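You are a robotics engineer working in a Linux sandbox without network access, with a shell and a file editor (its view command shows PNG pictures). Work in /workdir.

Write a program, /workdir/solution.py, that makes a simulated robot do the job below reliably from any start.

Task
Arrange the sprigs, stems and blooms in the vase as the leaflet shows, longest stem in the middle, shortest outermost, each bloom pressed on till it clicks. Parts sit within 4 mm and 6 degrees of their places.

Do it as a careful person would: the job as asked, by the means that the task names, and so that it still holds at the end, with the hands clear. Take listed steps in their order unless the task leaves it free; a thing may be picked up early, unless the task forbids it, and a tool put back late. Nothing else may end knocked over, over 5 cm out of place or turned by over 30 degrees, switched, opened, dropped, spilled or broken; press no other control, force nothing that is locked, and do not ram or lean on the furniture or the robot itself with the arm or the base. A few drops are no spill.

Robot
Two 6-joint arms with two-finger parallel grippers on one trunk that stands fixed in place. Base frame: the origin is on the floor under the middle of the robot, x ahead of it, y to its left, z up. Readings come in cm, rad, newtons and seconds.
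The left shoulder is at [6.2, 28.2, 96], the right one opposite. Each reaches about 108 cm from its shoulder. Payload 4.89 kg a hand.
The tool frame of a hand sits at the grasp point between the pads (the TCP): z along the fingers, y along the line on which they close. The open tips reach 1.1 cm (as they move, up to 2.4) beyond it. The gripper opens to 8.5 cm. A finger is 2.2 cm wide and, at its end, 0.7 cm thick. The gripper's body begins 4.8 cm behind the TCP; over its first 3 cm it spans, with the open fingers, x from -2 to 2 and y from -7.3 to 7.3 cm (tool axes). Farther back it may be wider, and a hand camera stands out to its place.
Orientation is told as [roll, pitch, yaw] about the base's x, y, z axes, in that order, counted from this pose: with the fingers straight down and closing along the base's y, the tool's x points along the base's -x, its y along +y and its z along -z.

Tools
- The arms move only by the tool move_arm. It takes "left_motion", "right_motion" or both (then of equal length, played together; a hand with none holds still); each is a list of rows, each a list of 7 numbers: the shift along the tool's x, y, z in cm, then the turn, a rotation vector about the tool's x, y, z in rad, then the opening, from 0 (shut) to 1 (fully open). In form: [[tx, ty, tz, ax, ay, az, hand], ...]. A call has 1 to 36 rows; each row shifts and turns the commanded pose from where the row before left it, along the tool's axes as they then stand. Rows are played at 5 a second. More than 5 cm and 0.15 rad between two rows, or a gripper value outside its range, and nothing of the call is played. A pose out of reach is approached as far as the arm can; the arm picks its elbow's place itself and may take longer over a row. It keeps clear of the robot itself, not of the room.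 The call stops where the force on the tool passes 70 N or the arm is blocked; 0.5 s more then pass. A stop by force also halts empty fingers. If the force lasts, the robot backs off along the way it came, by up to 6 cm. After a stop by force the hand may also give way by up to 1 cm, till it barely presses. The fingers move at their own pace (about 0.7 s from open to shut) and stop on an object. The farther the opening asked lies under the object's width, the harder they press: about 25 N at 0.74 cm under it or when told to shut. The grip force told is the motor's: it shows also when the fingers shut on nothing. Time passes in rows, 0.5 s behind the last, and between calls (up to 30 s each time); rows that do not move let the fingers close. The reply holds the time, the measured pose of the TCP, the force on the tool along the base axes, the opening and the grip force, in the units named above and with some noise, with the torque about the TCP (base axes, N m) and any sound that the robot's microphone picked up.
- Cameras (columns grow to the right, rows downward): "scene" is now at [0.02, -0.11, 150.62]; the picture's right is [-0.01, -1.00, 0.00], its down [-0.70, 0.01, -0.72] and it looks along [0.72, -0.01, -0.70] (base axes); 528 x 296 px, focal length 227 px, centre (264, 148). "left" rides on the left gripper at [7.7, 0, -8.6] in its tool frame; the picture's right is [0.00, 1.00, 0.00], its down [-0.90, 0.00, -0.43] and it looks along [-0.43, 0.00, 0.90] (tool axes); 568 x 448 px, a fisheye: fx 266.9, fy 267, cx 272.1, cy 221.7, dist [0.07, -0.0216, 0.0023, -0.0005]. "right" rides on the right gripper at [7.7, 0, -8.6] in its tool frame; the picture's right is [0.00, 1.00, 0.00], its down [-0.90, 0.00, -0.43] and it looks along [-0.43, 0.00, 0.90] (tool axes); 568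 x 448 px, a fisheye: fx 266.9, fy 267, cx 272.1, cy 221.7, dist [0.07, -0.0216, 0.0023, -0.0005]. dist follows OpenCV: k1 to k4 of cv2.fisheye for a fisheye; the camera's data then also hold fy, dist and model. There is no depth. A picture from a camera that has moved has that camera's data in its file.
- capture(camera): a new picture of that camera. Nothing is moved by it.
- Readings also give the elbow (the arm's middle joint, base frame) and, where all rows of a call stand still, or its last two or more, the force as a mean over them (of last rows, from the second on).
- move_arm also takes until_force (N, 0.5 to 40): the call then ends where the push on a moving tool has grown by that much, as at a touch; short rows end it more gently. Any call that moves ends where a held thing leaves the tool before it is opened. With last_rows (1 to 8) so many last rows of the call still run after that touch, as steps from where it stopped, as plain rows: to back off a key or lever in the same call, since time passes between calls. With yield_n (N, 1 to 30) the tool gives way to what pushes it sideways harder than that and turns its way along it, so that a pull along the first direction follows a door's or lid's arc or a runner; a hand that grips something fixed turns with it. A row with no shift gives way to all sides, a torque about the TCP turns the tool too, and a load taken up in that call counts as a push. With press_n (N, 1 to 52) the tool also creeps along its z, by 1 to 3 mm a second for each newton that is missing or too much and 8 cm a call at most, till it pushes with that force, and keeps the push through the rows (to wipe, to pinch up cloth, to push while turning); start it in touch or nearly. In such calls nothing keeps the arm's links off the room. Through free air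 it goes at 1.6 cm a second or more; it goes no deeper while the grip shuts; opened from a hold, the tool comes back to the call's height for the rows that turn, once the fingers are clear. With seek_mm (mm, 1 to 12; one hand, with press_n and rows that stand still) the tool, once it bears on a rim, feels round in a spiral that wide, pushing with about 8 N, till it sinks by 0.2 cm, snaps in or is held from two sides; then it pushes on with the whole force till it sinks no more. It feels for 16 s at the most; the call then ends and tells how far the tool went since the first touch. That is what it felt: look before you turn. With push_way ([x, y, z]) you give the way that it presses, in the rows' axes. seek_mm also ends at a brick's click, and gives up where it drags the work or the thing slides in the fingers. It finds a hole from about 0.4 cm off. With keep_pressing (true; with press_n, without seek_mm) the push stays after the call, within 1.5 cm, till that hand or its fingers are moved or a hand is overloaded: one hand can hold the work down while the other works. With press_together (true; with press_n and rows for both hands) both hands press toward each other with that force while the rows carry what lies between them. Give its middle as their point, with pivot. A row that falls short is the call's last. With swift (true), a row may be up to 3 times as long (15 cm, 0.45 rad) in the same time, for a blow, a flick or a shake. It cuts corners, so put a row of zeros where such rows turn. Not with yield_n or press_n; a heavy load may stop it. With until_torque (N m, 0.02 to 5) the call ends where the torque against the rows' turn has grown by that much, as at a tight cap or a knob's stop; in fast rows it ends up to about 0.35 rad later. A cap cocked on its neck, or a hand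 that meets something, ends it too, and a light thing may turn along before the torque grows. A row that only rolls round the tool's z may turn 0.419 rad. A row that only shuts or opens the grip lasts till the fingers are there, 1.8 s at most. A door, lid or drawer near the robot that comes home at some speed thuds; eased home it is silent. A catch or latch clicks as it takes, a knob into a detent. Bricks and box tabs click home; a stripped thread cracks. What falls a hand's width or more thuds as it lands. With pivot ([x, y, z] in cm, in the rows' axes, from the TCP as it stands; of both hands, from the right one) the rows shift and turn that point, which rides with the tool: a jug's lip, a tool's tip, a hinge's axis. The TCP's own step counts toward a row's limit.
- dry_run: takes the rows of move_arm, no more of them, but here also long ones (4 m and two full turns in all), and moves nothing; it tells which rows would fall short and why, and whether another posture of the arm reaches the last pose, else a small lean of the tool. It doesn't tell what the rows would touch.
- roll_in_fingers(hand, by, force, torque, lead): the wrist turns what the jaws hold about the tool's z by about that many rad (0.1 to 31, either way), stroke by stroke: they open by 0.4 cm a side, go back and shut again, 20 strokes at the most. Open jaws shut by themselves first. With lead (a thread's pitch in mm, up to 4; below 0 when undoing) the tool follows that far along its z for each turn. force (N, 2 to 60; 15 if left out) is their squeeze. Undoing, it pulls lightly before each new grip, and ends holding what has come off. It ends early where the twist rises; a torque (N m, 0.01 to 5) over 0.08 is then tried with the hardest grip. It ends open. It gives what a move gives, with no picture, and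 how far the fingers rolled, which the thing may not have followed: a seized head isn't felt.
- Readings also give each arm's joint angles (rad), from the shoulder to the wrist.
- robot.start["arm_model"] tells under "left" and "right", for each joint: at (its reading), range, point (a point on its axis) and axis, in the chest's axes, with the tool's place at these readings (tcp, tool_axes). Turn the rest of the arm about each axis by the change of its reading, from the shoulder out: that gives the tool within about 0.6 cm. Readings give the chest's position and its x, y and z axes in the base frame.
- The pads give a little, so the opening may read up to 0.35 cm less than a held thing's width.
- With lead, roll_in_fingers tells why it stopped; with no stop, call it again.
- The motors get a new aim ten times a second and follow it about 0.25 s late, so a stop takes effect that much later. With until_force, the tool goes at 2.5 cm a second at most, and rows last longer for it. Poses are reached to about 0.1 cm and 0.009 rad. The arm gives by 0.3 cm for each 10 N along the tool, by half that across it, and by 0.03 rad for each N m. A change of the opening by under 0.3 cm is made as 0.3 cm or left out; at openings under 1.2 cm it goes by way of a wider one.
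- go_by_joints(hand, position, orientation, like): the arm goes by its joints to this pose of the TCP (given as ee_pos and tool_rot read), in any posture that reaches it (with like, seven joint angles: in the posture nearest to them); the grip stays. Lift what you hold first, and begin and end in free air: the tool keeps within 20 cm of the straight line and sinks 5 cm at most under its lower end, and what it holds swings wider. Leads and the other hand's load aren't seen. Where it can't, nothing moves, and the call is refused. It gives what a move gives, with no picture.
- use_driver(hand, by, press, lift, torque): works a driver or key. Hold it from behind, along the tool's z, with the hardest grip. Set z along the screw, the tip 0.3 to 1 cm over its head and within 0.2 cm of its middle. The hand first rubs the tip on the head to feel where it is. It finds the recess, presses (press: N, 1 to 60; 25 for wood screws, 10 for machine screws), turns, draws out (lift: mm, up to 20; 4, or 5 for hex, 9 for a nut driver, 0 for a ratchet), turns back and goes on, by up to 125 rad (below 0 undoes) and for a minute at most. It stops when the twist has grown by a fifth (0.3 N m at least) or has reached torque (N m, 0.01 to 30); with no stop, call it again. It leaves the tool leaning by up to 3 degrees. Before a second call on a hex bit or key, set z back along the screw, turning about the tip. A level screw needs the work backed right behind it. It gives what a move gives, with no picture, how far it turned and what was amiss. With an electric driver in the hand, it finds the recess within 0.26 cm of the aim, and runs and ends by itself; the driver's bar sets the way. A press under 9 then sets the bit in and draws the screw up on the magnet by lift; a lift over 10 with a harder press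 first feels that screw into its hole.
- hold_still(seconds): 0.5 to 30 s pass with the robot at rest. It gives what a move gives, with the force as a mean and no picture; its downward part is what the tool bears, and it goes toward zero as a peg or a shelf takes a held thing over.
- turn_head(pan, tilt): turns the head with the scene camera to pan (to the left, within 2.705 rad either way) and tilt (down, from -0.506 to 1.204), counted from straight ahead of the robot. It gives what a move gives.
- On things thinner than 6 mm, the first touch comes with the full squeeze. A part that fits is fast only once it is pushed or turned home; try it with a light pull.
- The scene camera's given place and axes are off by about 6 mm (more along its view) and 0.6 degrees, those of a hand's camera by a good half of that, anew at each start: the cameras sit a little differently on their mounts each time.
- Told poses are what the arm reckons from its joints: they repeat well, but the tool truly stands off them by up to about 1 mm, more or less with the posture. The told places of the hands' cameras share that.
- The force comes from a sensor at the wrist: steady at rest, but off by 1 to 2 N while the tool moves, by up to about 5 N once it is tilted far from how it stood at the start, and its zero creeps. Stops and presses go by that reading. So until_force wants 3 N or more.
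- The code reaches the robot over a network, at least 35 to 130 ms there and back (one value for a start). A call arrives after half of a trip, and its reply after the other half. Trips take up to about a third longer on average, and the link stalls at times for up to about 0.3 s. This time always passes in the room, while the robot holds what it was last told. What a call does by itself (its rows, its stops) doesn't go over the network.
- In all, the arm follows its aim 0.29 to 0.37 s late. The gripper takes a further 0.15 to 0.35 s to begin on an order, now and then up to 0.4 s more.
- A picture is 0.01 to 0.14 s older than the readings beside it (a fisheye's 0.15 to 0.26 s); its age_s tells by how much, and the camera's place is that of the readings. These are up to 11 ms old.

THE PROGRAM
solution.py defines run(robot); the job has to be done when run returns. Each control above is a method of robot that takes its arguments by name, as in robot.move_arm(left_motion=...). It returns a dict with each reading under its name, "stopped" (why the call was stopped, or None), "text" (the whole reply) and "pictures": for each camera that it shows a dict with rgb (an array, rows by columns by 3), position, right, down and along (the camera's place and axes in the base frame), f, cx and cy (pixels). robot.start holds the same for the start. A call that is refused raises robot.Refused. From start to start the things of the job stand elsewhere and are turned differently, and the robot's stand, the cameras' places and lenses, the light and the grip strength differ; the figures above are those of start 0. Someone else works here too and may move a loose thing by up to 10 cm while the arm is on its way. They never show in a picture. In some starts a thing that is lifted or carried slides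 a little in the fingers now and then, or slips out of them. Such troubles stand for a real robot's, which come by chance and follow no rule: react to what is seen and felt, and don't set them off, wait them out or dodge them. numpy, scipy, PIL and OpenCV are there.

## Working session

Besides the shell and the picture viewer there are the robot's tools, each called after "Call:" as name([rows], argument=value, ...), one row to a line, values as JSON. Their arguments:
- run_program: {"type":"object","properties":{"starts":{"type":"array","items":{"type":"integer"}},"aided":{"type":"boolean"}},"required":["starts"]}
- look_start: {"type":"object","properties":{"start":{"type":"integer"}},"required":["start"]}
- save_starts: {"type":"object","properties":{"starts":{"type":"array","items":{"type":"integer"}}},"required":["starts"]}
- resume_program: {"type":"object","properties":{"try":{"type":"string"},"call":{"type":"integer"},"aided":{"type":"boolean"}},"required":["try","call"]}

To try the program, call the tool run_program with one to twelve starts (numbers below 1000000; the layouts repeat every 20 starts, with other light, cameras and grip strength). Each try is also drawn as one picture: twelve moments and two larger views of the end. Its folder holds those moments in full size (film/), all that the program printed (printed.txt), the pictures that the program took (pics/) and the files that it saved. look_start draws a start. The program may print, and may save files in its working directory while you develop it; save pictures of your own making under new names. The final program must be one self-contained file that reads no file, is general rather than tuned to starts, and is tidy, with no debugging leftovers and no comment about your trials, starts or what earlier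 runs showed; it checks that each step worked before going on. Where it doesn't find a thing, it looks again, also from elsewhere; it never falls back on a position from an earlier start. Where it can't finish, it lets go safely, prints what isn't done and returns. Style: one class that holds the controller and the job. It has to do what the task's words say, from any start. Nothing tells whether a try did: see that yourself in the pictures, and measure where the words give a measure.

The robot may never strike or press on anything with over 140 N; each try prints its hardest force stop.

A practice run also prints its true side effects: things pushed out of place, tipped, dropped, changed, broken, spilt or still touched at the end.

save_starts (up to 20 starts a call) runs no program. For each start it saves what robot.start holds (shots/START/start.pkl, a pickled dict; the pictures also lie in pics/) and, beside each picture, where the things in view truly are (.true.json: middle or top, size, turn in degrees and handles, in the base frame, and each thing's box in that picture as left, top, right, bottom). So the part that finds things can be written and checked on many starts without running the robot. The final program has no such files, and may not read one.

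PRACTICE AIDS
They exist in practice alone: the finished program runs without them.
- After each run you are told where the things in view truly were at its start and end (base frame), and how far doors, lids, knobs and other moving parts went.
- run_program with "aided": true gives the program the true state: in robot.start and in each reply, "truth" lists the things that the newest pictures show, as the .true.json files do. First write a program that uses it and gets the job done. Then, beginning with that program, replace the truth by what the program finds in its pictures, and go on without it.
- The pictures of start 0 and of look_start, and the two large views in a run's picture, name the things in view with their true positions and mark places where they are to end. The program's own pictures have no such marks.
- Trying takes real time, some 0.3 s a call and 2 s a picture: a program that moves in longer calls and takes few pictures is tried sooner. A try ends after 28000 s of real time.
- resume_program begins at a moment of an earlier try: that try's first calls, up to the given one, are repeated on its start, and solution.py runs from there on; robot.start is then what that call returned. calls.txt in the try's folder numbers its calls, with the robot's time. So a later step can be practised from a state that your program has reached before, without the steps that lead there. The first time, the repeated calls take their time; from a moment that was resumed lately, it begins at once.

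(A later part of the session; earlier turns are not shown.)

```bash
cd /workdir && cat src/50_rod.py src/52_bloom.py src/55_parts.py
```

```text
    # ---------------------------------------------------------------- measuring stems and stalks

    def trace_rod(self, view, frame, span, reach, ends, radius=ROD_RADIUS):
        """Follows a green rod between two heights of its frame, up to `reach` from where it is expected.

        Gives rays (direction, height on the rod or None) that meet the rod's axis; `ends` lists the heights
        at which the green stops, each with the way it goes on from there.
        """
        cell = 0.04
        foot, axis, eye = frame[:3, 3], frame[:3, 2], view.frame[:3, 3]
        if np.linalg.norm(np.cross(axis, unit(foot - eye))) < 0.35:
            return []
        side = unit(np.cross(axis, foot - eye))
        step = min(0.25, np.ptp(span) / 8)
        heights = np.arange(*span, step)
        heights = heights[self.open_to(view, foot + heights[:, None] * axis)]
        if len(heights) < 4:
            return []

        def strip(at, line, across):
            middles = foot + at[:, None] * axis + np.polyval(line, at)[:, None] * side
            return self.sample(view, view.green, middles[:, None] + across[:, None] * side)

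        def profiles(line, across):
            return np.mean([strip(heights + nudge, line, across) for nudge in (-step / 3, 0, step / 3)], axis=0)

        width = int(2 * radius / cell) | 1
        across = np.arange(-int(reach / cell) - width, int(reach / cell) + width + 1) * cell
        band = ndimage.uniform_filter1d(profiles([0, 0], across), width, axis=1)
        ridge = band - 0.5 * (np.roll(band, width, 1) + np.roll(band, -width, 1))
        ridge = np.clip(np.minimum(ridge, band), -10, 25)
        share = (heights - heights[0]) / np.ptp(heights)
        columns = np.arange(width, len(across) - width)
        cells = np.rint(columns[:, None, None] * (1 - share) + columns[:, None] * share).astype(int)
        scores = ridge[np.arange(len(heights)), cells].mean(-1)
        scores -= 0.8 * np.abs(across[columns, None] - across[columns]) / max(np.ptp(heights) / 4, 1)
        best = np.unravel_index(scores.argmax(), scores.shape)
        line = np.polyfit(heights[[0, -1]], across[columns[list(best)]], 1)

        half = int((radius + 0.3) / cell)
        rows = profiles(line, np.arange(-half, half + 1) * cell)
        core = rows[:, half - 3:half + 4].mean(1)
        rises = [core - flank[:, :3].mean(1) for flank in (rows, rows[:, ::-1])]
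        reaches = [np.clip(1 - (core[:, None] - flank[:, :half]) / np.maximum(rise, 1e-3)[:, None], 0, 1).sum(1) * cell
                   for flank, rise in zip((rows, rows[:, ::-1]), rises)]
        clean = (np.minimum(*rises) > np.maximum(5, 0.45 * core)) & (np.abs(sum(reaches) - 2 * radius) < 0.16)
        if clean.sum() < max(4, 0.3 * len(heights)):
            return []
        used, off = heights[clean], (reaches[1] - reaches[0])[clean] / 2
        line = line + least_squares(lambda x: np.polyval(x, used) - off, [0, 0], loss="cauchy", f_scale=0.02).x

        def ray(height):
            return unit(foot + height * axis + np.polyval(line, height) * side - eye)

        found = [(ray(used[0]), None), (ray(used[-1]), None)]
        level = np.median(core[clean])
        for height, onward in ends:
            at = height + onward * np.arange(-reach - 0.5, reach + 0.5, cell)
            rows = strip(at, line, np.arange(-half, half + 1) * cell)
            green = rows[:, half - 3:half + 4].mean(1) - np.minimum(rows[:, :3].mean(1), rows[:, -3:].mean(1)).clip(0)
            cut = np.cumsum((np.minimum(green, level) - 0.45 * level)[::-1])[::-1].argmax()
            sharp = 6 <= cut < len(at) - 6 and green[cut - 6:cut - 3].mean() < 0.3 * level < green[cut + 3:cut + 6].mean()
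            if sharp and self.open_to(view, foot + (at[cut] + np.array([[-0.15], [0.15]])) * axis).all():
                slant = abs(unit(foot + height * axis - eye) @ axis)
                found.append((ray(at[cut] + onward * 0.7 * radius * slant / np.sqrt(1 - slant ** 2)), height))
        return found

    @staticmethod
    def nudged(frame, x, pivot=0.0):
        """A part's frame, shifted by x[:3] and tipped by x[3:5] about a height on its axis."""
        tip = turn([x[3], x[4], 0])
        return frame @ pose(tip, np.asarray(x[:3]) + pivot * (UP - tip[:, 2]))

    @staticmethod
    def ray_misses(frame, traces):
        """By how much rays miss a part's axis, or their heights on it."""
        foot, axis = frame[:3, 3], frame[:3, 2]
        misses = []
        for eye, ray, height in traces:
            if height is None:
                misses.append((foot - eye) @ unit(np.cross(axis, ray)))
            else:
                misses.append(0.4 * (foot + height * axis - eye) @ unit(axis - (axis @ ray) * ray))
        return np.array(misses)

    @staticmethod
    def crosswise(traces):
        """Whether the traces of several views show a rod from different sides."""
        normals = [unit(np.cross(trace[0][1], trace[1][1])) for trace in traces if trace]
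        return any(np.linalg.norm(np.cross(a, b)) > 0.3 for a in normals for b in normals)

    def align_rod(self, views, frame, span, ends, needed=None, reach=1.2):
        """A rod's frame as the views show it, or None if they don't agree on one or miss the end that is needed."""
        for width in (reach, 0.5):
            traces = [[(view.frame[:3, 3], *ray) for ray in self.trace_rod(view, frame, span, width, ends)]
                      for view in views if np.linalg.norm(view.frame[:3, 3] - frame[:3, 3]) < 50]
            if not self.crosswise(traces):
                return None
            traces = sum(traces, [])
            fit = least_squares(lambda x: np.r_[self.ray_misses(self.nudged(frame, x), traces), 0.01 * x],
                                np.zeros(5), loss="soft_l1", f_scale=0.05)
            frame = self.nudged(frame, fit.x)
        agreed = np.abs(fit.fun[:-5]) < 0.2
        seen = needed is None or any(height == needed for (_, _, height), good in zip(traces, agreed) if good)
        return frame if seen and agreed.mean() > 0.85 else None

    def measure_rod(self, views, frame, name, needed=None):
        """The frame of a sprig or stem that is near a given one, or None."""
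        top = STALK if name == "sprig" else LENGTHS[name] - PIN
        return self.align_rod(views, frame, (0.3, top - 0.2), [(0.0, 1)] + [(top, -1)] * (name != "sprig"), needed)

    # ---------------------------------------------------------------- measuring blooms

    @staticmethod
    def cup_points(frame, normals):
        """The points of a bloom's cup that lie farthest along the normals."""
        axis = frame[:3, 2]
        outward = unit(normals - np.outer(normals @ axis, axis))
        points = frame[:3, 3] + CUP[:, :1, None] * axis + CUP[:, 1:, None] * outward
        return points[(points * normals).sum(-1).argmax(0), np.arange(len(normals))]

    def cup_planes(self, view, colour, middle):
        """The normals of planes through the eye that touch the patches of a colour near a point."""
        eye = view.frame[:3, 3]
        sight = line_frame(eye, unit(middle - eye))[:3, :3]
        rays = self.rays(view, np.argwhere(np.abs(self.silhouette(view, colour) + 0.5) < 0.3)[:, ::-1]) @ sight
        rays = rays[rays[:, 2] > np.cos(3.7 / np.linalg.norm(middle - eye))]
        if len(rays) < 20 or np.linalg.norm(middle - eye) > 50:
            return np.zeros((0, 3))
        around = turn(np.outer(np.arange(24) * np.pi / 12, UP))[:, :2, 0]
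        reach = (rays[:, :2] / rays[:, 2:] @ around.T).max(0) + 0.5 / view.lens["f"]
        return unit(np.c_[around, -reach]) @ sight.T

    def fit_bloom(self, views, planes, frame, traces=()):
        """The frame in which a bloom touches the planes and its neck meets the traces, and the cup's misses."""
        planes = [normals[self.open_to(view, self.cup_points(frame, normals))] for view, normals in zip(views, planes)]
        if sum(len(normals) > 3 for normals in planes) < 2:
            return None, None
        eyes = np.repeat([view.frame[:3, 3] for view in views], list(map(len, planes)), axis=0)
        normals = np.vstack(planes)

        def misses(x):
            bloom = self.nudged(frame, x, CUP_MIDDLE)
            cup = ((self.cup_points(bloom, normals) - eyes) * normals).sum(1) + x[5]
            return np.r_[cup, 5 * self.ray_misses(bloom, traces), x * [0.02, 0.02, 0.02, 0.1, 0.1, 1]]

        fit = least_squares(misses, np.zeros(6), loss="soft_l1", f_scale=0.08, xtol=1e-3, ftol=1e-3)
        return self.nudged(frame, fit.x, CUP_MIDDLE), np.abs(fit.fun[:len(normals)])

    def measure_bloom(self, views, colour, frame, any_way=False, neck_needed=False):
        """The frame of a bloom near a given one, or None. With `any_way` its axis is not known beforehand."""
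        middle = carry(frame, CUP_MIDDLE * UP)
        planes = [self.cup_planes(view, colour, middle) for view in views]
        tilt, heading = combinations((1.0, 2.1), np.arange(6) * np.pi / 3)
        axes = np.vstack([np.c_[np.sin(tilt) * np.cos(heading), np.sin(tilt) * np.sin(heading), np.cos(tilt)], UP, -UP])
        best = np.inf, None
        for axis in axes if any_way else [frame[:3, 2]]:
            bloom, misses = self.fit_bloom(views, planes, line_frame(middle - CUP_MIDDLE * axis, axis))
            if bloom is not None:
                neck = carry(bloom, 0.4 * UP)[None]
                gaps = [np.fmin(self.beyond(view, "green", neck)[0], 0.3) for view in views if self.open_to(view, neck)[0]
                        and angle(unit(view.frame[:3, 3] - neck[0]), bloom[:3, 2]) > 1.15]
                cost = np.minimum(misses, 0.4).mean() + 0.3 * sum(gaps) / len(views)
                best = min(best, (cost, bloom), key=lambda option: option[0])
        frame, necks = best[1], []
        for reach in (0.7, 0.3):
            if frame is None:
                return None
            necks = [[(view.frame[:3, 3], *ray) for ray in self.trace_rod(view, frame, (0.1, 0.8), reach, [(0.0, 1)], NECK_RADIUS)]
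                     for view in views if np.linalg.norm(view.frame[:3, 3] - middle) < 25]
            frame, misses = self.fit_bloom(views, planes, frame, sum(necks, []))
        log('   bloom', round(best[0], 3), [len(n) for n in necks], None if frame is None else (round(np.median(misses), 3), len(misses), self.ray_misses(frame, sum(necks, []))))
        if frame is None or np.median(misses) > 0.2 or (neck_needed and not self.crosswise(necks)):
            return None
        return frame

    # ---------------------------------------------------------------- finding loose parts

    @staticmethod
    def silhouette(view, colour):
        """How many pixels each pixel lies outside the patches of a colour; inside them, below zero."""
        if colour not in view.outside:
            mask = view.labels == list(COLOURS).index(colour)
            if colour != "green":
                patches, _ = ndimage.label(ndimage.binary_fill_holes(view.labels > 0))
                shares = np.bincount(patches.ravel(), mask.ravel()) / np.bincount(patches.ravel())
                mask = ndimage.binary_fill_holes(ndimage.binary_opening(mask, iterations=1))
                mask = (mask & (shares[patches] > 0.12)) | (shares[patches] > 0.6)
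            view.outside[colour] = np.where(mask, 0.5 - cv2.distanceTransform(np.uint8(mask), cv2.DIST_L2, 5),
                                            cv2.distanceTransform(np.uint8(~mask), cv2.DIST_L2, 5).clip(max=999) - 0.5)
        return view.outside[colour]

    def beyond(self, view, colour, points):
        """How far points lie outside a colour's patches in a view, in cm; NaN where the view can't tell."""
        at = self.pixels(view, points)
        far = np.linalg.norm(points - view.frame[:3, 3], axis=-1)
        gaps = ndimage.map_coordinates(self.silhouette(view, colour), at.T[::-1], order=1) * far / view.lens["f"]
        behind = (ndimage.map_coordinates(view.labels, at.T[::-1], order=0) >= 0) & (gaps > 0.1)
        return np.where(self.in_picture(view.lens, at) & (far < 50) & ~behind, gaps, np.nan)

    def hull(self, views, colour, points, slack):
        """Those points that nearly all views show in a colour, and how deep in its patches they lie."""
        gaps = np.array([self.beyond(view, colour, points) for view in views])
        likely = ((gaps < slack).sum(0) >= 2) & (self.from_box(np.insert(points, 3, 0.5, -1), *self.leaflet) > 0)
        points, gaps = points[likely], gaps[:, likely]
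        for view, row in zip(views, gaps):
            row[~self.open_to(view, points)] = np.nan
        hits, misses = gaps < slack, gaps >= slack
        eyes = np.array([view.frame[:3, 3] for view in views])
        spread = 1 - np.linalg.norm((unit(eyes[:, None] - points) * hits[..., None]).sum(0), axis=1) / hits.sum(0).clip(1)
        keep = (hits.sum(0) >= 3) & (3 * misses.sum(0) <= hits.sum(0)) & (spread > 0.02)
        return points[keep], -np.where(hits, gaps, 0).sum(0)[keep] / (hits | misses).sum(0)[keep]

    def coarse_grid(self):
        spans = (*WORKPLACE.T, (self.table + 0.45, self.table + TALLEST))
        return np.transpose(combinations(*[np.arange(*span, 0.9) for span in spans]))

    def spot_bloom(self, views, colour):
        """The frame of a loose bloom, or None."""
        points, depth = self.hull(views, colour, self.coarse_grid(), 0.0)
        if not len(points) or depth.max() < 0.7:
            return None
        near = np.linalg.norm(points - points[depth.argmax()], axis=1) < 2
        middle = np.average(points[near], 0, depth[near] ** 2)
        return self.measure_bloom(views, colour, line_frame(middle - CUP_MIDDLE * UP, UP), any_way=True)

    def spot_rods(self, views):
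        """The loose sprigs and stems, each as its name and frame. A stem's ends are not yet told apart."""
        points, _ = self.hull(views, "green", self.coarse_grid(), 0.8)
        points = (points[:, None] + np.transpose(combinations(*[(-0.3, 0, 0.3)] * 3))).reshape(-1, 3)
        points = points[self.between(np.insert(points, 3, 0.5, -1)[:, None], self.standing_balls()) > 0]
        points, depth = self.hull(views, "green", points, 0.05)
        marks, rods, taken = np.arange(-18, 18, 0.3), [], np.zeros((1, 3))
        while len(points) > 25:
            merit = np.minimum(depth, 0.25) + 0.1
            a, b = points[self.random.choice(len(points), (2, 40000), p=merit / merit.sum())]
            apart = np.flatnonzero(np.abs(np.linalg.norm(a - b, axis=1) - 5.5) < 2.5)[:2500]
            if not len(apart):
                break
            lines = a[apart, None] + marks[:, None] * unit(b - a)[apart, None]
            off, nearest = cKDTree(points).query(lines, distance_upper_bound=0.45)
            runs = self.middle_runs(off < 0.45, 5)
            best = (runs * np.r_[merit, 0][nearest] * np.maximum(0.9 - off, 0)).sum(1).argmax()
            line = lines[best, runs[best]]
            if len(line) < 18:
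                break
            rod = self.fit_rod(views, line)
            rest = distances(points, line).min(1) > 0.8
            if rod:
                heights = np.arange(0, LENGTHS[rod[0]] - PIN, 0.3)
                axis = carry(rod[1], np.outer(heights, UP))
                if np.median(distances(axis, taken).min(1)) > 1:
                    rods.append(rod)
                    taken = np.vstack([taken, axis])
                    rest &= (distances(points, axis) > np.where((heights > 7.5) & (rod[0] == "sprig"), 2.4, 1.2)).all(1)
            log('rod', line[0], line[-1], len(line) * .3, rod and rod[0], len(rods))
            points, depth = points[rest], depth[rest]
        return rods

    @staticmethod
    def middle_runs(rows, bridge):
        """Of each row of truth values, the run through its middle, with short breaks bridged."""
        runs, _ = ndimage.label(ndimage.binary_closing(rows, np.ones((1, bridge))), [[0, 0, 0], [1, 1, 1], [0, 0, 0]])
        return (runs > 0) & (runs == runs[:, rows.shape[1] // 2, None])

    def fit_rod(self, views, line):
        """The name and the frame of the sprig or stem that lies about a line of points, or None."""
        rough, half = line_frame(line.mean(0), unit(line[-1] - line[0])), np.linalg.norm(line[-1] - line[0]) / 2
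        frame = self.align_rod(views, rough, (-half, half), [])
        frame = rough if frame is None else frame
        marks = np.arange(-15, 15, 0.1)
        points, depth = self.hull(views, "green", carry(frame, np.outer(marks, UP)), 0.0)
        girth = np.zeros(len(marks))
        girth[np.rint(((points - frame[:3, 3]) @ frame[:3, 2] - marks[0]) / 0.1).astype(int)] = depth + 1e-3
        run = self.middle_runs(girth[None] > 0, 25)[0]
        marks, girth = marks[run], girth[run]
        if len(marks) < 60:
            return None
        log('   ', frame is rough, marks[[0, -1]], girth[::5])
        if np.sort(girth)[-10] < 0.33:
            name = min(("short", "medium", "long"), key=lambda name: abs(LENGTHS[name] - PIN - np.ptp(marks)))
            green = LENGTHS[name] - PIN
            fits = frame is not rough and abs(np.ptp(marks) - green) < 0.9
            return (name, frame @ pose(position=(marks.mean() - green / 2) * UP)) if fits else None
        steep = abs(frame[2, 2]) > 0.9
        way = np.sign(frame[2, 2] if steep else girth @ (marks - marks.mean()))
        foot, axis = carry(frame, marks[0 if way > 0 else -1] * UP), way * frame[:3, 2]
        if steep:
            foot = foot + axis * (self.table + BOARD_TOP - foot[2]) / axis[2]
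        return "sprig", line_frame(foot, axis)
```

```bash
cd /workdir && cat src/60_track.py src/70_plan.py
```

```text
    # ---------------------------------------------------------------- keeping track of the parts

    def loose(self):
        """The parts that are neither placed nor held."""
        return [part for part in self.parts if not part.placed and part.in_hand is None]

    def agreement(self, views, part, frame, lean=0.0):
        """The share of a part's points that the views show in its colour; NaN if too few are in sight."""
        fits = []
        for view in views:
            if part.kind == "bloom":
                middle = carry(frame, CUP_MIDDLE * UP)
                sight = line_frame(middle, unit(middle - view.frame[:3, 3]))[:3, :3]
                normals = turn(np.outer(np.arange(12) * np.pi / 6, UP))[:, :, 0] @ sight.T
                points = middle + 0.8 * (self.cup_points(frame, normals) - middle)
            else:
                points = carry(frame, np.outer(np.arange(0.4, part.length - (1.8 if part.kind == "sprig" else 1.2), 0.5), UP))
            gaps = self.beyond(view, part.name if part.kind == "bloom" else "green", points)
            usable = self.open_to(view, points) & np.isfinite(gaps) & (np.linalg.norm(points - view.frame[:3, 3], axis=1) < 38)
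            fits += list((gaps < 0.12 + lean * (points[:, 2] - self.table - 4.5))[usable])
        return np.mean(fits) if len(fits) >= 5 else np.nan

    def pin_first(self, views, frame, name):
        """A stem's frame, turned round if its pale pin is at the other end; None if the views don't tell."""
        green = LENGTHS[name] - PIN
        frames = frame, line_frame(carry(frame, green * UP), -frame[:3, 2])
        marks = []
        for option in frames:
            axis, ridges = option[:3, 2], []
            middles = carry(option, np.outer(green + np.linspace(0.35, 0.75, 5), UP))
            for view in views:
                sight = middles[2] - view.frame[:3, 3]
                if np.linalg.norm(sight) < 40 and abs(unit(sight) @ axis) < 0.7 and self.open_to(view, middles).all():
                    across = np.outer([-0.55, -0.4, -0.06, 0.06, 0.4, 0.55], unit(np.cross(axis, sight)))
                    left, core, right = self.sample(view, view.rgb, middles[:, None] + across).reshape(5, 3, 2, 3).mean((0, 2))
                    steps = np.array([core - left, core - right]) @ np.array([[0.05, 0.05, 0.05], [0.5, 0.5, -1]]).T
                    ridges.append(np.maximum(steps.min(0), -steps.max(0)).clip(0).sum())
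            marks.append(np.mean(ridges) if len(ridges) >= 2 else np.nan)
        log('   pin', name, np.array(marks))
        return frames[np.argmax(marks)] if np.max(marks) > 1.8 * np.min(marks) + 0.7 else None

    def measure(self, views, part, frame):
        """A part's frame near a given one as the views show it, or None."""
        if part.kind == "bloom":
            return self.measure_bloom(views, part.name, frame)
        return self.measure_rod(views, frame, part.name)

    def forget_moved(self, views):
        """Forgets the places of loose parts that the views show not to be there. Tells whether there were any."""
        moved = [part for part in self.loose() if part.frame is not None and self.agreement(views, part, part.frame) < 0.7]
        for part in moved:
            log('   moved', part.name, part.frame[:3, 3], self.agreement(views, part, part.frame))
            part.last_seen, part.frame = carry(part.frame, part.length / 2 * UP), None
        return bool(moved)

    def identify(self, views):
        """Finds missing parts in the views. Gives the places of things that the views leave in doubt."""
        missing = [part for part in self.loose() if part.frame is None]
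        found = [(part.name, self.spot_bloom(views, part.name)) for part in missing if part.kind == "bloom"]
        if any(part.kind != "bloom" for part in missing):
            found += self.spot_rods(views)
        doubtful = []
        for name, rough in found:
            part = next((part for part in missing if part.name == name and part.frame is None), None)
            if part is None or rough is None:
                continue
            frame = rough if part.kind == "bloom" else self.measure_rod(views, rough, name)
            if frame is not None and part.kind == "stem":
                frame = self.pin_first(views, frame, name)
            log('   found', name, rough[:3, 3], rough[:3, 2], None if frame is None else (frame[:3, 3], frame[:3, 2], self.agreement(views, part, frame)))
            if frame is None or not self.agreement(views, part, frame) > 0.8:
                doubtful.append(carry(rough, 3 * UP))
            elif part.kind == "bloom" and frame[2, 2] > 0.97:
                part.frame = line_frame(carry(frame, CUP_MIDDLE * UP) - CUP_MIDDLE * UP, UP)
            else:
                part.frame = frame
        return doubtful

    def look_over(self, spot, half, count=3):
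        """Views from above of a square of the table, taken by the hand on that side."""
        corners = half * np.array([[-1, -1, 0], [-1, 1, 0], [1, -1, 0], [1, 1, 0], [0, 0, 0]]) + [*spot[:2], self.table + 1]
        points = np.vstack([corners, corners + 0.6 * half * UP])
        hands = HANDS if spot[1] > 4 else HANDS[::-1]
        for hand in hands:
            if not self.held[hand] and self.park(OTHER[hand]):
                views = self.look(hand, points, count, (45, 60, 80), (16 + half, 20 + half), without=self.parts, apart=0.7)
                if len(views) > count / 2:
                    return views
        return []

    def search(self, spots, views=()):
        """Looks at the spots, then over the whole table, till the places of all loose parts are known."""
        views, doubtful, tried = list(views), [], np.zeros((1, 3))
        middles = [self.vase[:3, 3]] + [board[0][0][:3, 3] for board in self.boards.values()]
        further = middles + [middle + by for middle in middles for by in (16 * AHEAD, 0.5 * (middle - middles[0]))
                             if np.any(by)]
        spots = list(spots)
        self.unexplored = max(self.unexplored, LYING)
        for _ in range(14):
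            doubtful = [spot for spot in doubtful if (distances(spot[None], tried) < 3).sum() < 2]
            if spots or not doubtful:
                if not spots + further:
                    break
                new = self.look_over((spots or further).pop(0), 12)
            else:
                tried = np.vstack([tried, doubtful[0]])
                new = self.look_over(doubtful[0], 5)
            if new:
                self.forget_moved(new)
                views = views[-18:] + new
            if views and not spots:
                self.spot_boards(views)
                doubtful = self.identify(views)
                if all(part.frame is not None for part in self.loose()):
                    break
        self.unexplored = 0.0

    def explore(self):
        """Finds the vase, the boards, the leaflet and the parts. Tells whether the job can begin."""
        for hand in HANDS:
            self.set_gap(hand, IDLE_GAP)
        views = self.find_vase() or self.find_vase()
        if not views:
            return False
        leaflet_found = False
        for ahead, aside in ((5, 28), (14, 22), (-4, 36)):
            for side in (-1, 1):
                views += self.look_over(self.vase[:3, 3] + [ahead, side * aside, 0], 12, 2)
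            boards_found = self.spot_boards(views)
            leaflet_found = leaflet_found or self.spot_leaflet(views)
            if boards_found and leaflet_found:
                break
        if boards_found:
            self.search([self.boards[name][0][0][:3, 3] for name in ("stems", "blooms")], views)
        return boards_found

    # ---------------------------------------------------------------- planning grips

    @staticmethod
    def width(part):
        return 4.82 if part.kind == "bloom" else 2 * ROD_RADIUS

    def grips(self, part):
        """Ways to hold a part, as its poses in the tool's frame, and how awkward each is."""
        slants = np.radians(np.arange(-120, 121, 15))
        if part.kind == "bloom":
            height, slant, depth = combinations([2.7], np.radians(np.arange(-165, 181, 15)), (0.6, 1.1))
            cost = np.where(np.abs(slant) < 1.7, 0.8 * np.abs(slant) + 0.3 * (1.1 - depth), np.inf)
        elif part.kind == "sprig":
            height, slant, depth = combinations((1.3, 2.2, 3.2, 4.0, 4.6, 5.2), slants, (1.2, 1.9))
            cost = 0.5 * (depth - 1.2)
        else:
            middle = part.length / 2
            height, slant, depth = combinations((middle - 2, middle + 2, part.length - 2.6, part.length - 1.8), slants, (1.4, 2.0))
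            cost = 0.5 * np.abs(slant) + depth - 1.4
        axes = turn(np.outer(slant, LEFT)) * [-1, 1, -1]
        grips = pose(axes, depth[:, None] * UP - height[:, None] * axes[:, :, 2])
        balls = np.array([self.part_balls(part, grip) for grip in grips])
        free = self.between(balls, self.hand_balls(self.width(part))) > -0.12
        return grips[free], cost[free]

    @staticmethod
    def around(frame, grips, count=24):
        """The tool's poses on a part, for each grip and each turn about the part's axis."""
        turns = pose(turn(np.outer(np.arange(count) * 2 * np.pi / count, UP)))
        return frame @ turns @ np.linalg.inv(grips)[:, None]

    def stage_costs(self, hand, part, stages):
        """What it costs to pass through stages (tool poses, finger gap, least clearance, clearance wished)."""
        shape = stages[0][0].shape[:-2]
        joints = [self.inverse(hand, tools) for tools, *_ in stages]
        steady = np.abs(np.array(joints) - joints[0]).max((0, 2)) < 1.0
        cost = np.where(steady, self.strain(joints[0]), np.inf)
        for (_, gap, least, wished), angles in zip(stages, joints):
            live = np.isfinite(cost)
            if live.any():
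                balls = self.arm_balls(hand, angles[live], gap, load=False)
                room = self.from_things(balls, [part])
                far = np.minimum(self.from_things(balls[:, :14], [part]), self.from_things(balls[:, -14:], [part]))
                stretch = np.maximum(0.55 - angles[live, 2], 0)
                cost[live] += np.where((room > least) & (far > 0.8), 2 * np.maximum(wished - room, 0) + stretch, np.inf)
        return cost.reshape(shape)

    @staticmethod
    def backed(tools, by):
        return shifted(tools, -by * tools[..., :3, 2])

    def pick_costs(self, hand, part, grips):
        tools = self.around(part.frame, grips)
        closed, opened = self.width(part), self.width(part) + JAW_PLAY
        return tools, self.stage_costs(hand, part, [
            (tools, closed, 0.08, 0.3), (tools, opened, 0.08, 0.5), (self.backed(tools, 2.5), opened, 0.2, 0.6),
            (self.backed(tools, APPROACH), opened, 0.6, 1.0), (shifted(tools, 2 * UP), closed, 0.1, 0.3),
            (shifted(tools, LIFT * UP), closed, 0.3, 0.5)])

    def put_costs(self, hand, part, grips, mouth, count=24):
        """The tool's poses that bring a part to its mouth, and their costs."""
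        tools = self.around(mouth, grips, count)
        closed, opened = self.width(part), self.width(part) + JAW_PLAY / 2
        stages = [(shifted(tools, rise * UP), closed, 0.15, 0.7) for rise in np.linspace(-STROKES[part.kind], HOVER, 4)]
        stages += [(self.backed(stages[0][0], back), opened, 0.1, 0.7) for back in (0, 2.5, APPROACH)]
        return tools, self.stage_costs(hand, part, stages)

    def meetings(self, part, giving, takings):
        """The taker's poses in the giver's frame for each of its grips, and how far the hands keep apart."""
        relative = self.around(giving, takings, 12)
        closed, opened = self.hand_balls(self.width(part)), self.hand_balls(self.width(part) + JAW_PLAY)
        flat = relative.reshape(-1, 4, 4)
        room = np.full(len(flat), np.inf)
        for taker, back, giver in ((opened, 0, opened), (opened, 2.5, closed), (opened, APPROACH, closed),
                                   (closed, 0, opened - [0, 0, 2.5, 0]), (closed, 0, opened - [0, 0, APPROACH, 0])):
            live = room > 0.3
            places = carry(self.backed(flat[live], back), taker[:, :3])
            balls = np.concatenate([places, np.broadcast_to(taker[:, 3:], places.shape[:2] + (1,))], -1)
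            room[live] = np.minimum(room[live], self.between(balls, giver))
        return relative, room.reshape(relative.shape[:2])

    def takings(self, part, giving, grips, put_costs):
        """The best poses, in the giver's frame, for a hand that takes a part over to put it, and their costs."""
        best = np.argsort(put_costs)[:min(np.isfinite(put_costs).sum(), 60)]
        relative, room = self.meetings(part, giving, grips[best])
        costs = np.where(room > 0.3, put_costs[best, None] + 2 * np.maximum(1 - room, 0), np.inf).ravel()
        best = np.argsort(costs)[:min(np.isfinite(costs).sum(), 40)]
        return relative.reshape(-1, 4, 4)[best], costs[best]

    def meeting_place(self, giver, part, relative, costs):
        """A posture for the giver, low over the table, in which the other hand reaches one of the relative poses."""
        count = 9000
        places = self.random.uniform([62, -20, self.table + 12], [92, 32, self.table + 32], (count, 3))
        tools = pose(Rotation.random(count, random_state=self.random).as_matrix(), places)
        middles = carry(tools @ part.in_hand, part.length / 2 * UP)
        giving = self.inverse(giver, tools)
        usable = np.isfinite(giving[:, 0] + self.inverse(giver, self.backed(tools, APPROACH))[:, 0]) & (self.over_table(middles) > 2)
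        tools, giving, middles = tools[usable], giving[usable], middles[usable]
        takers = tools[:, None] @ relative
        taking, waiting = (self.inverse(OTHER[giver], poses).reshape(len(tools), -1, 6)
                           for poses in (takers, self.backed(takers, APPROACH)))
        over_vase = self.from_box(np.c_[middles[:, :2], 0 * middles[:, :2] + [self.table + 1, 0]], *self.boxes()[-1]) < 7
        place_costs = self.strain(giving) + 0.2 * np.abs(giving - self.joints(giver)).max(1)
        total = costs + self.strain(taking) + (place_costs + 0.03 * (middles[:, 2] - self.table) + 0.7 * over_vase)[:, None]
        total[~(np.abs(taking - waiting).max(-1) < 1)] = np.inf
        for index in np.argsort(total, axis=None)[:min(np.isfinite(total).sum(), 1500)]:
            row, column = np.unravel_index(index, total.shape)
            arms = [self.arm_balls(giver, giving[row]), self.arm_balls(OTHER[giver], waiting[row, column], FULL_GAP / 3)]
            if (min(self.from_things(arm)[0] for arm in arms) > 2 * MARGIN
                    and min(self.between(arm[:, :14], other)[0] for arm, other in (arms, arms[::-1])) > 2 * MARGIN):
                return giving[row]
        return None

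    def plan_pick(self, part):
        """The cheapest way to a part's place: its cost, and the hand and the tool's pose that pick the part."""
        grips, awkward = self.grips(part)
        part.grips = grips
        part.put_costs = {hand: self.put_costs(hand, part, grips, self.mouth_of(part))[1].min(1) + awkward for hand in HANDS}
        picks = []
        for hand in HANDS:
            tools, costs = self.pick_costs(hand, part, grips)
            costs += self.random.uniform(0, 0.05, costs.shape)
            picks += [(row.min(), hand, index, tools[index, row.argmin()]) for index, row in enumerate(costs)]
        best = min(((cost + part.put_costs[hand][index], hand, tool) for cost, hand, index, tool in picks), key=lambda way: way[0])
        for cost, hand, index, tool in sorted(picks, key=lambda pick: pick[0])[:30]:
            onward = part.put_costs[OTHER[hand]]
            if cost + HAND_OVER_COST + onward.min() < best[0] - 0.1:
                cost += HAND_OVER_COST + self.takings(part, grips[index], grips, onward)[1].min(initial=np.inf)
                best = min(best, (cost, hand, tool), key=lambda way: way[0])
        return best
```

```bash
cd /workdir && cat src/80_job.py src/99_run.py; cat dev/dbg.py dev/t2.py dev/build.sh
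```

```text
    # ---------------------------------------------------------------- picking and handing over

    def fingers_on(self, hand, part):
        """Whether a hand's shut fingers stand as far apart as a part is wide."""
        return -0.06 - 0.4 * self.width(part) ** 0.5 < self.gap(hand) - self.width(part) < 0.45

    def holds(self, hand):
        """Whether a hand still has its part. One that has slipped out is noted as lost."""
        part = self.held[hand]
        if part and not self.fingers_on(hand, part):
            log('   LOST', part.name, self.gap(hand))
            self.release(hand)
        return self.held[hand] is not None

    def frame_held(self, hand):
        return self.tool(hand) @ self.held[hand].in_hand

    def close_on(self, hand, part, tool):
        """Moves the open hand forward to a pose and shuts it. Tells whether it has the part."""
        self.slide(hand, tool, 1.0, until_force=7)
        if np.linalg.norm((self.tool(hand) - tool)[:3, 3]) < 0.6:
            self.set_gap(hand, 0)
            if self.fingers_on(hand, part):
                return True
            self.set_gap(hand, self.width(part) + JAW_PLAY)
        self.withdraw(hand)
        return False

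    def withdraw(self, hand):
        self.slide(hand, self.backed(self.tool(hand), APPROACH), 1.2)

    def release(self, hand):
        """Opens a hand a little. Its part's place is unknown afterwards."""
        part = self.held[hand]
        self.set_gap(hand, self.width(part) + JAW_PLAY / 2)
        part.last_seen = carry(self.frame_held(hand), part.length / 2 * UP)
        self.held[hand] = part.in_hand = None

    def pick(self, part):
        """Picks up a part, or a like one that lies better. Gives the hand that has it, or None."""
        alike = [other for other in self.loose() if other.name == part.name and other.frame is not None]
        alike.sort(key=lambda other: -carry(other.frame, other.length * UP)[2])
        for other in alike:
            part.frame, other.frame = other.frame, part.frame
            cost, hand, tool = self.plan_pick(part)
            log('PLAN', part.name, part.frame[:3, 3], part.frame[:3, 2], cost, hand, tool[:3, 3], tool[:3, 2])
            if np.isfinite(cost):
                break
            part.frame, other.frame = other.frame, part.frame
        else:
            return None
        self.set_gap(hand, self.width(part) + JAW_PLAY)
        if not self.bring(hand, self.inverse(hand, self.backed(tool, APPROACH))[0]) or self.forget_moved([self.take(hand)]):
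            return None
        frame, part.frame = part.frame, None
        part.last_seen = carry(frame, part.length / 2 * UP)
        if not self.close_on(hand, part, tool):
            return None
        part.in_hand, self.held[hand] = np.linalg.inv(self.tool(hand)) @ frame, part
        self.slide(hand, shifted(self.tool(hand), LIFT * UP), 1.2)
        return hand

    def sight_points(self, part, frame):
        """The points of a held part that a camera has to see to measure it."""
        top = {"sprig": STALK, "stem": 6.0, "bloom": 1.0}[part.kind]
        return carry(frame, np.outer(np.linspace(0, top, 5), UP))

    def hand_over(self, giver):
        """Passes a part to the other hand, in a grip with which that hand can put it."""
        part, taker = self.held[giver], OTHER[giver]
        relative, costs = self.takings(part, part.in_hand, part.grips, part.put_costs[taker])
        place = self.meeting_place(giver, part, relative, costs) if len(costs) else None
        if place is None or not self.bring(giver, place):
            return False
        frame = self.frame_held(giver)
        points = carry(frame, np.outer(np.linspace(0, STALK if part.kind == "sprig" else part.length, 8), UP))
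        views = self.look(taker, points, 2, (-10, 15, 40, 65), (15, 21), axis=frame[:3, 2])
        frame = self.measure(views, part, self.frame_held(giver))
        log('   hand-over', self.frame_held(giver)[:3, 2:].T.ravel(), None if frame is None else frame[:3, 2:].T.ravel())
        if frame is not None:
            part.in_hand = np.linalg.inv(self.tool(giver)) @ frame
            relative, costs = self.takings(part, part.in_hand, part.grips, part.put_costs[taker])
        if not self.holds(giver) or not len(costs):
            return False
        opened, tools = self.width(part) + JAW_PLAY, self.tool(giver) @ relative
        costs = costs + self.stage_costs(taker, part, [(self.backed(tools, back), opened, 1, 2) for back in (0, APPROACH)])
        live = np.isfinite(costs)
        arms = self.arm_balls(taker, self.inverse(taker, tools[live])), self.arm_balls(giver, self.joints(giver))
        costs[live] += np.where(np.minimum(self.between(arms[0][:, :14], arms[1]), self.between(arms[0], arms[1][:, :14])) > MARGIN, 0, np.inf)
        tool = tools[costs.argmin()]
        self.set_gap(taker, opened)
        if not (np.isfinite(costs.min()) and self.travel({taker: self.inverse(taker, self.backed(tool, APPROACH))[0]})
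                and self.close_on(taker, part, tool)):
            return False
        in_hand = np.linalg.inv(self.tool(taker)) @ self.frame_held(giver)
        self.set_gap(giver, opened)
        part.in_hand, self.held[giver], self.held[taker] = in_hand, None, part
        self.withdraw(giver)
        self.set_gap(giver, IDLE_GAP)
        return True

    def lay_down(self, hand):
        """Lays a held part on a free spot of the table."""
        part, options = self.held[hand], []
        for _ in range(150):
            heading = turn(self.random.uniform(0, 2 * np.pi) * UP) @ AHEAD
            axis = unit(heading + {"sprig": 0.2, "stem": 0.0, "bloom": self.random.choice([0.8, 99])}[part.kind] * UP)
            frame = line_frame(np.r_[self.random.uniform([65, -35], [100, 45]), self.table + 0.7], axis)
            balls = self.part_balls(part, frame)
            if self.over_table(balls).min() > 2 and self.from_things(balls[None] + [0, 0, 2, 2.0])[0] > -0.3:
                tools = self.around(frame, part.in_hand[None])[0]
                costs = self.stage_costs(hand, part, [(shifted(tools, rise * UP), self.width(part) + JAW_PLAY, 0.1, 0.4)
                                                      for rise in (0, LIFT)])
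                options.append((costs.min(), tools[costs.argmin()]))
        for cost, tool in sorted(options, key=lambda option: option[0])[:5]:
            if np.isfinite(cost) and self.holds(hand) and self.bring(hand, self.inverse(hand, shifted(tool, LIFT * UP))[0]):
                self.slide(hand, shifted(tool, -0.5 * UP), 0.5, until_force=5)
                break
        if self.held[hand]:
            self.release(hand)
            self.withdraw(hand)

    # ---------------------------------------------------------------- putting

    def hover(self, hand, avoided):
        """Brings a held part over its place, with the tool turned away from the avoided poses if it can."""
        part = self.held[hand]
        tools, costs = (array[0] for array in self.put_costs(hand, part, part.in_hand[None], self.mouth_of(part), 48))
        joints = self.inverse(hand, shifted(tools, HOVER * UP))
        costs += 0.1 * np.nan_to_num(np.abs(joints - self.joints(hand)).max(1))
        for tool in avoided:
            costs += 3 * (Rotation.from_matrix(tools[:, :3, :3] @ tool[:3, :3].T).magnitude() < 0.7)
        log('HOVER', hand, costs.min())
        return bool(np.isfinite(costs.min())) and self.bring(hand, joints[costs.argmin()])

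    def aim(self, hand):
        """Measures a hovering part and its place in the same views. Gives the frame of the mouth, or None."""
        part = self.held[hand]
        mouth, views = self.mouth_of(part), []
        if part.kind == "bloom":
            stem, elevations = self.stem_of(part), (-8, 5, 18)
            points = carry(mouth, np.outer([-3, -2, -1], UP))
        else:
            stem, elevations = None, (20, 32, 45)
            points = carry(mouth, 0.6 * np.array([AHEAD, -AHEAD, LEFT, -LEFT]))
        points = np.vstack([points, self.sight_points(part, self.frame_held(hand))])
        for count in (2, 2):
            views += self.look(OTHER[hand], points, count, elevations, (12, 16, 21), axis=UP, without=[stem], apart=1.1, beside=views)
            if not self.holds(hand) or len(views) < 2:
                return None
            if stem:
                frame = self.measure_bloom(views, part.name, self.frame_held(hand), neck_needed=True)
                pin = self.align_rod(views, stem.frame, (stem.length - 6.5, stem.length - PIN - 0.2), [(stem.length - PIN, -1)], stem.length - PIN)
                mouth = None if pin is None else pin @ pose(position=stem.length * UP)
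            else:
                frame = self.align_rod(views, self.frame_held(hand), (0.3, 6.0), [(0.0, 1)], 0.0)
                mouth = self.mouth_of(part) if self.refine_vase(views, part.hole) else None
            log('AIM', len(views), 'expected', self.frame_held(hand)[:3, 2:].T.ravel(), 'seen', None if frame is None else frame[:3, 2:].T.ravel(),
                'mouth', self.mouth_of(part)[:3, 3], None if mouth is None else mouth[:3, 2:].T.ravel())
            if frame is not None and mouth is not None:
                part.in_hand = np.linalg.inv(self.tool(hand)) @ frame
                if stem:
                    stem.frame = pin
                return self.mouth_of(part) if not stem else mouth
        if mouth is None:
            self.slide(hand, shifted(self.tool(hand), 2 * LIFT * UP))
            self.follow_vase(self.look_over(self.vase[:3, 3], 12))
        return None

    def lined_up(self, hand, frame):
        """The tool's pose that gives the held part a frame's foot and axis with the least turn."""
        now = self.frame_held(hand)
        return pose(swing(now[:3, 2], frame[:3, 2]) @ now[:3, :3], frame[:3, 3]) @ np.linalg.inv(self.held[hand].in_hand)

    def enter(self, hand, mouth):
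        """Lowers a part into its hole or onto its pin, feeling round if it meets the rim. Tells whether it is in."""
        part, axis = self.held[hand], mouth[:3, 2]
        tool = self.lined_up(hand, mouth)
        if angle(self.frame_held(hand)[:3, 2], axis) > 0.25 or not np.isfinite(
                self.put_costs(hand, part, part.in_hand[None], tool @ part.in_hand, 1)[1].min()):
            return False
        self.park(OTHER[hand])
        if not self.holds(hand) or not self.slide(hand, shifted(tool, HOVER * axis), 0.7):
            return False
        spacing, step, deepest = (0.13, 0.08, 1.15) if part.kind == "bloom" else (0.22, 0.15, 0.8)
        offsets = np.vstack([np.zeros(3), turn(np.outer([0, 3, 1, 4, 2, 5], np.pi / 3 * UP))[:, :, 0]]) * spacing
        for offset in offsets:
            if not self.settle(hand, shifted(tool, offset + 0.35 * axis)):
                break
            free = self.slide(hand, shifted(self.tool(hand), -(self.height_over(hand, mouth) + deepest) * axis), step, until_force=TOUCH_FORCE)
            depth = -self.height_over(hand, mouth)
            log('   ENTER', offset, free, round(depth, 2))
            if not self.holds(hand):
                return False
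            if part.kind == "bloom" and not free and depth > 0.33:
                return True
            if part.kind != "bloom" and depth > 0.5:
                self.slide(hand, shifted(self.tool(hand), (depth - STROKES[part.kind]) * axis), 0.3, until_force=6)
                if self.height_over(hand, mouth) < -1.6:
                    return True
            self.slide(hand, shifted(self.tool(hand), (0.35 - self.height_over(hand, mouth)) * axis), 0.4)
            if depth > 0.5:
                break
        self.slide(hand, shifted(self.tool(hand), HOVER * axis), 0.7)
        return False

    def height_over(self, hand, mouth):
        return (self.frame_held(hand) - mouth)[:3, 3] @ mouth[:3, 2]

    def press(self, hand):
        """Sets the stem upright under the held bloom and presses the bloom on."""
        stem = self.stem_of(self.held[hand]).frame
        upright = pose(swing(stem[:3, 2], UP) @ stem[:3, :3], stem[:3, 3])
        self.slide(hand, upright @ np.linalg.inv(stem) @ self.tool(hand), 0.2, rest=1)
        self.slide(hand, shifted(self.tool(hand), -1.6 * UP), 0.1, until_force=PRESS_FORCE)

    def push_home(self, hand, part):
        """Pushes a bloom that sits on its pin home with the shut fingers."""
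        views = self.look(hand, self.sight_points(part, part.frame) + CUP_MIDDLE * UP, 2, (30, 50), (16, 21), without=[part])
        frame = self.measure_bloom(views, part.name, part.frame)
        if frame is None:
            return
        top = pose(position=carry(frame, CUP_MIDDLE * UP) + (part.length - CUP_MIDDLE + self.tip_reach(0)) * UP)
        tools = self.around(top, pose(np.diag([-1.0, 1, -1]))[None])[0]
        costs = self.stage_costs(hand, part, [(shifted(tools, rise * UP), 0.0, 0.1, 1.0) for rise in (-1, 3)])
        tool = tools[costs.argmin()]
        self.set_gap(hand, 0)
        if np.isfinite(costs.min()) and self.bring(hand, self.inverse(hand, shifted(tool, 3 * UP))[0]):
            self.slide(hand, shifted(tool, 0.6 * UP), 0.5, until_force=5)
            self.slide(hand, shifted(self.tool(hand), -3.4 * UP), 0.1, until_force=PUSH_FORCE)
            self.withdraw(hand)
        self.set_gap(hand, IDLE_GAP)

    def finish(self, hand):
        """Presses a bloom home, lets go of the part, and checks that it stays in its place."""
        part, self.clicked = self.held[hand], False
        if part.kind == "bloom":
            self.press(hand)
        self.release(hand)
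        self.withdraw(hand)
        part.placed, part.frame = True, self.place_of(part)
        share = self.agreement([self.take(hand)], part, part.frame, LEAN)
        self.set_gap(hand, IDLE_GAP)
        log('   FINISH', part.name, self.clicked, share)
        if not share > 0.8:
            self.inspect([part])
        for _ in range(2):
            if part.placed and part.kind == "bloom" and not self.clicked:
                self.push_home(hand, part)
        part.clicked = self.clicked

    def deliver(self, hand):
        """Brings a held part to its place, by way of the other hand if need be."""
        avoided = []
        for _ in range(9):
            if not self.holds(hand):
                return
            if not self.hover(hand, avoided):
                if self.holds(hand) and self.hand_over(hand):
                    hand, avoided = OTHER[hand], []
            elif (mouth := self.aim(hand)) is None:
                avoided.append(self.tool(hand))
            elif self.enter(hand, mouth):
                return self.finish(hand)
        if self.holds(hand):
            self.lay_down(hand)

    # ---------------------------------------------------------------- the job

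    def inspect(self, parts):
        """Looks at placed parts from several sides, and takes those that aren't there for lost."""
        points = np.array([carry(part.frame, (part.length - 2.5) * UP) for part in parts])
        views = []
        for hand in HANDS:
            self.park(OTHER[hand])
            views += self.look(hand, points, 2, (20, 35, 50), (20, 27), axis=UP, without=self.parts, beside=views)
        for part in parts:
            share = self.agreement(views, part, self.place_of(part), LEAN)
            log('   INSPECT', part.name, share)
            if share < 0.6:
                part.placed, part.last_seen, part.frame = False, part.frame[:3, 3], None

    def do_step(self, part):
        """Tries several times to bring a part to its place. Tells whether it is there."""
        for attempt in range(8):
            if part.placed:
                break
            lost = [other for other in self.loose() if other.frame is None and other.last_seen is not None]
            if lost or part.frame is None:
                self.search([other.last_seen for other in lost[:2]])
                for other in lost:
                    other.last_seen = None
            hand = self.pick(part)
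            if hand:
                self.deliver(hand)
            for hand in HANDS:
                self.set_gap(hand, IDLE_GAP)
        return part.placed

    def run(self):
        if self.explore():
            for _ in range(2):
                finished = all(self.do_step(part) for part in self.parts)
                if any(part.placed for part in self.parts):
                    self.inspect([part for part in self.parts if part.placed])
                if not finished or all(part.placed for part in self.parts):
                    break
        for hand in HANDS:
            self.park(hand)
        undone = [f"{part.name} {part.kind} " + ("didn't click" if part.placed else "isn't in its place")
                  for part in self.parts if not part.placed or (part.kind == "bloom" and not part.clicked)]
        print("Not done: " + "; ".join(undone) if undone else "All parts are in their places.")


def run(robot):
    FlowerArranger(robot).run()

# ======================= development wrapper
import pickle as _pk, time as _tm
np.set_printoptions(precision=2, suppress=True, linewidth=200)
def log(*a): print(*a, file=open('log.txt', 'a'))
class Tap:
    def __init__(s, robot):
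        s.r = robot; s.start = robot.start; s.Refused = robot.Refused; s.n = 0; s.last = robot.start; s.job = None
    def __getattr__(s, name):
        def call(**kw):
            r = getattr(s.r, name)(**kw); s.n += 1
            if name == 'capture':
                p = r['pictures'][kw['camera']]
                _pk.dump(dict(picture=p, hand=kw['camera'], state={k: v for k, v in s.last.items() if k not in ('pictures', 'text')}, truth=r.get('truth'),
                              fix=s.job and s.job.lens_fix, vase=s.job and s.job.vase), open(f'c{s.n:03d}.pkl', 'wb'))
                log(s.n, 'capture', kw['camera'])
            elif 'time' in r:
                s.last = r
                extra = [l for l in r['text'].split('\n') if not l.startswith(('left_', 'right_', 'chest', 'head', 'time', 'left j', 'right j', 'stopped'))]
                hs = [h for h in HANDS if h + '_motion' in kw] or HANDS
                log(s.n, name[:4], 't', r['time'], {k: (len(v) if 'motion' in k else v) for k, v in kw.items()},
                    *[f"| {h[0]} {np.round(r[h + '_ee_pos'], 2).tolist()} {np.round(r[h + '_tool_rot'], 3).tolist()} F{r[h + '_wrist_force']} gap {r[h + '_finger_gap']} {r[h + '_grip_force']}" for h in hs], r['stopped'] or '', extra or '')
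            return r
        return call
def said(job):
    return [l for l in job.state['text'].split('\n') if not l.startswith(('left_', 'right_', 'chest', 'head', 'time', 'left j', 'right j'))]
def tr(job, key, zmin=0):
    return [(t['name'], t['centre'], t['yaw'], t['tilt']) for t in (job.state.get('truth') or []) if key in t['name'] and t['centre'][2] > zmin]
def rpy(r, p=(0, 0, 0)):
    return pose(Rotation.from_euler('xyz', np.radians(r)).as_matrix() * [-1, 1, -1], np.array(p, float))
def save(job, name):
    _pk.dump({k: v for k, v in job.__dict__.items() if k not in ('robot', 'state', 'do_step')}, open(name, 'wb'))

def run(robot):
    t0 = _tm.time(); c0 = _tm.process_time()
    tap = Tap(robot); job = tap.job = FlowerArranger(tap)
    step = job.do_step
    def do_step(part):
        if not part.placed:
            log('STEP', part.name, part.hole, 'call', tap.n, 'cpu', round(_tm.process_time() - c0))
            save(job, f'job{tap.n:03d}.pkl')
        return step(part)
    job.do_step = do_step
    job.run()
    print('real', round(_tm.time() - t0), 'cpu', round(_tm.process_time() - c0), 'sim', job.state['time'], 'calls', tap.n)
#!/bin/bash
# build.sh [extra files]: src + extras -> solution.py ; src alone -> dev/sol.py
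cd /workdir; cat src/*.py > dev/sol.py; cat src/*.py "$@" > solution.py; python3 -m py_compile solution.py
```

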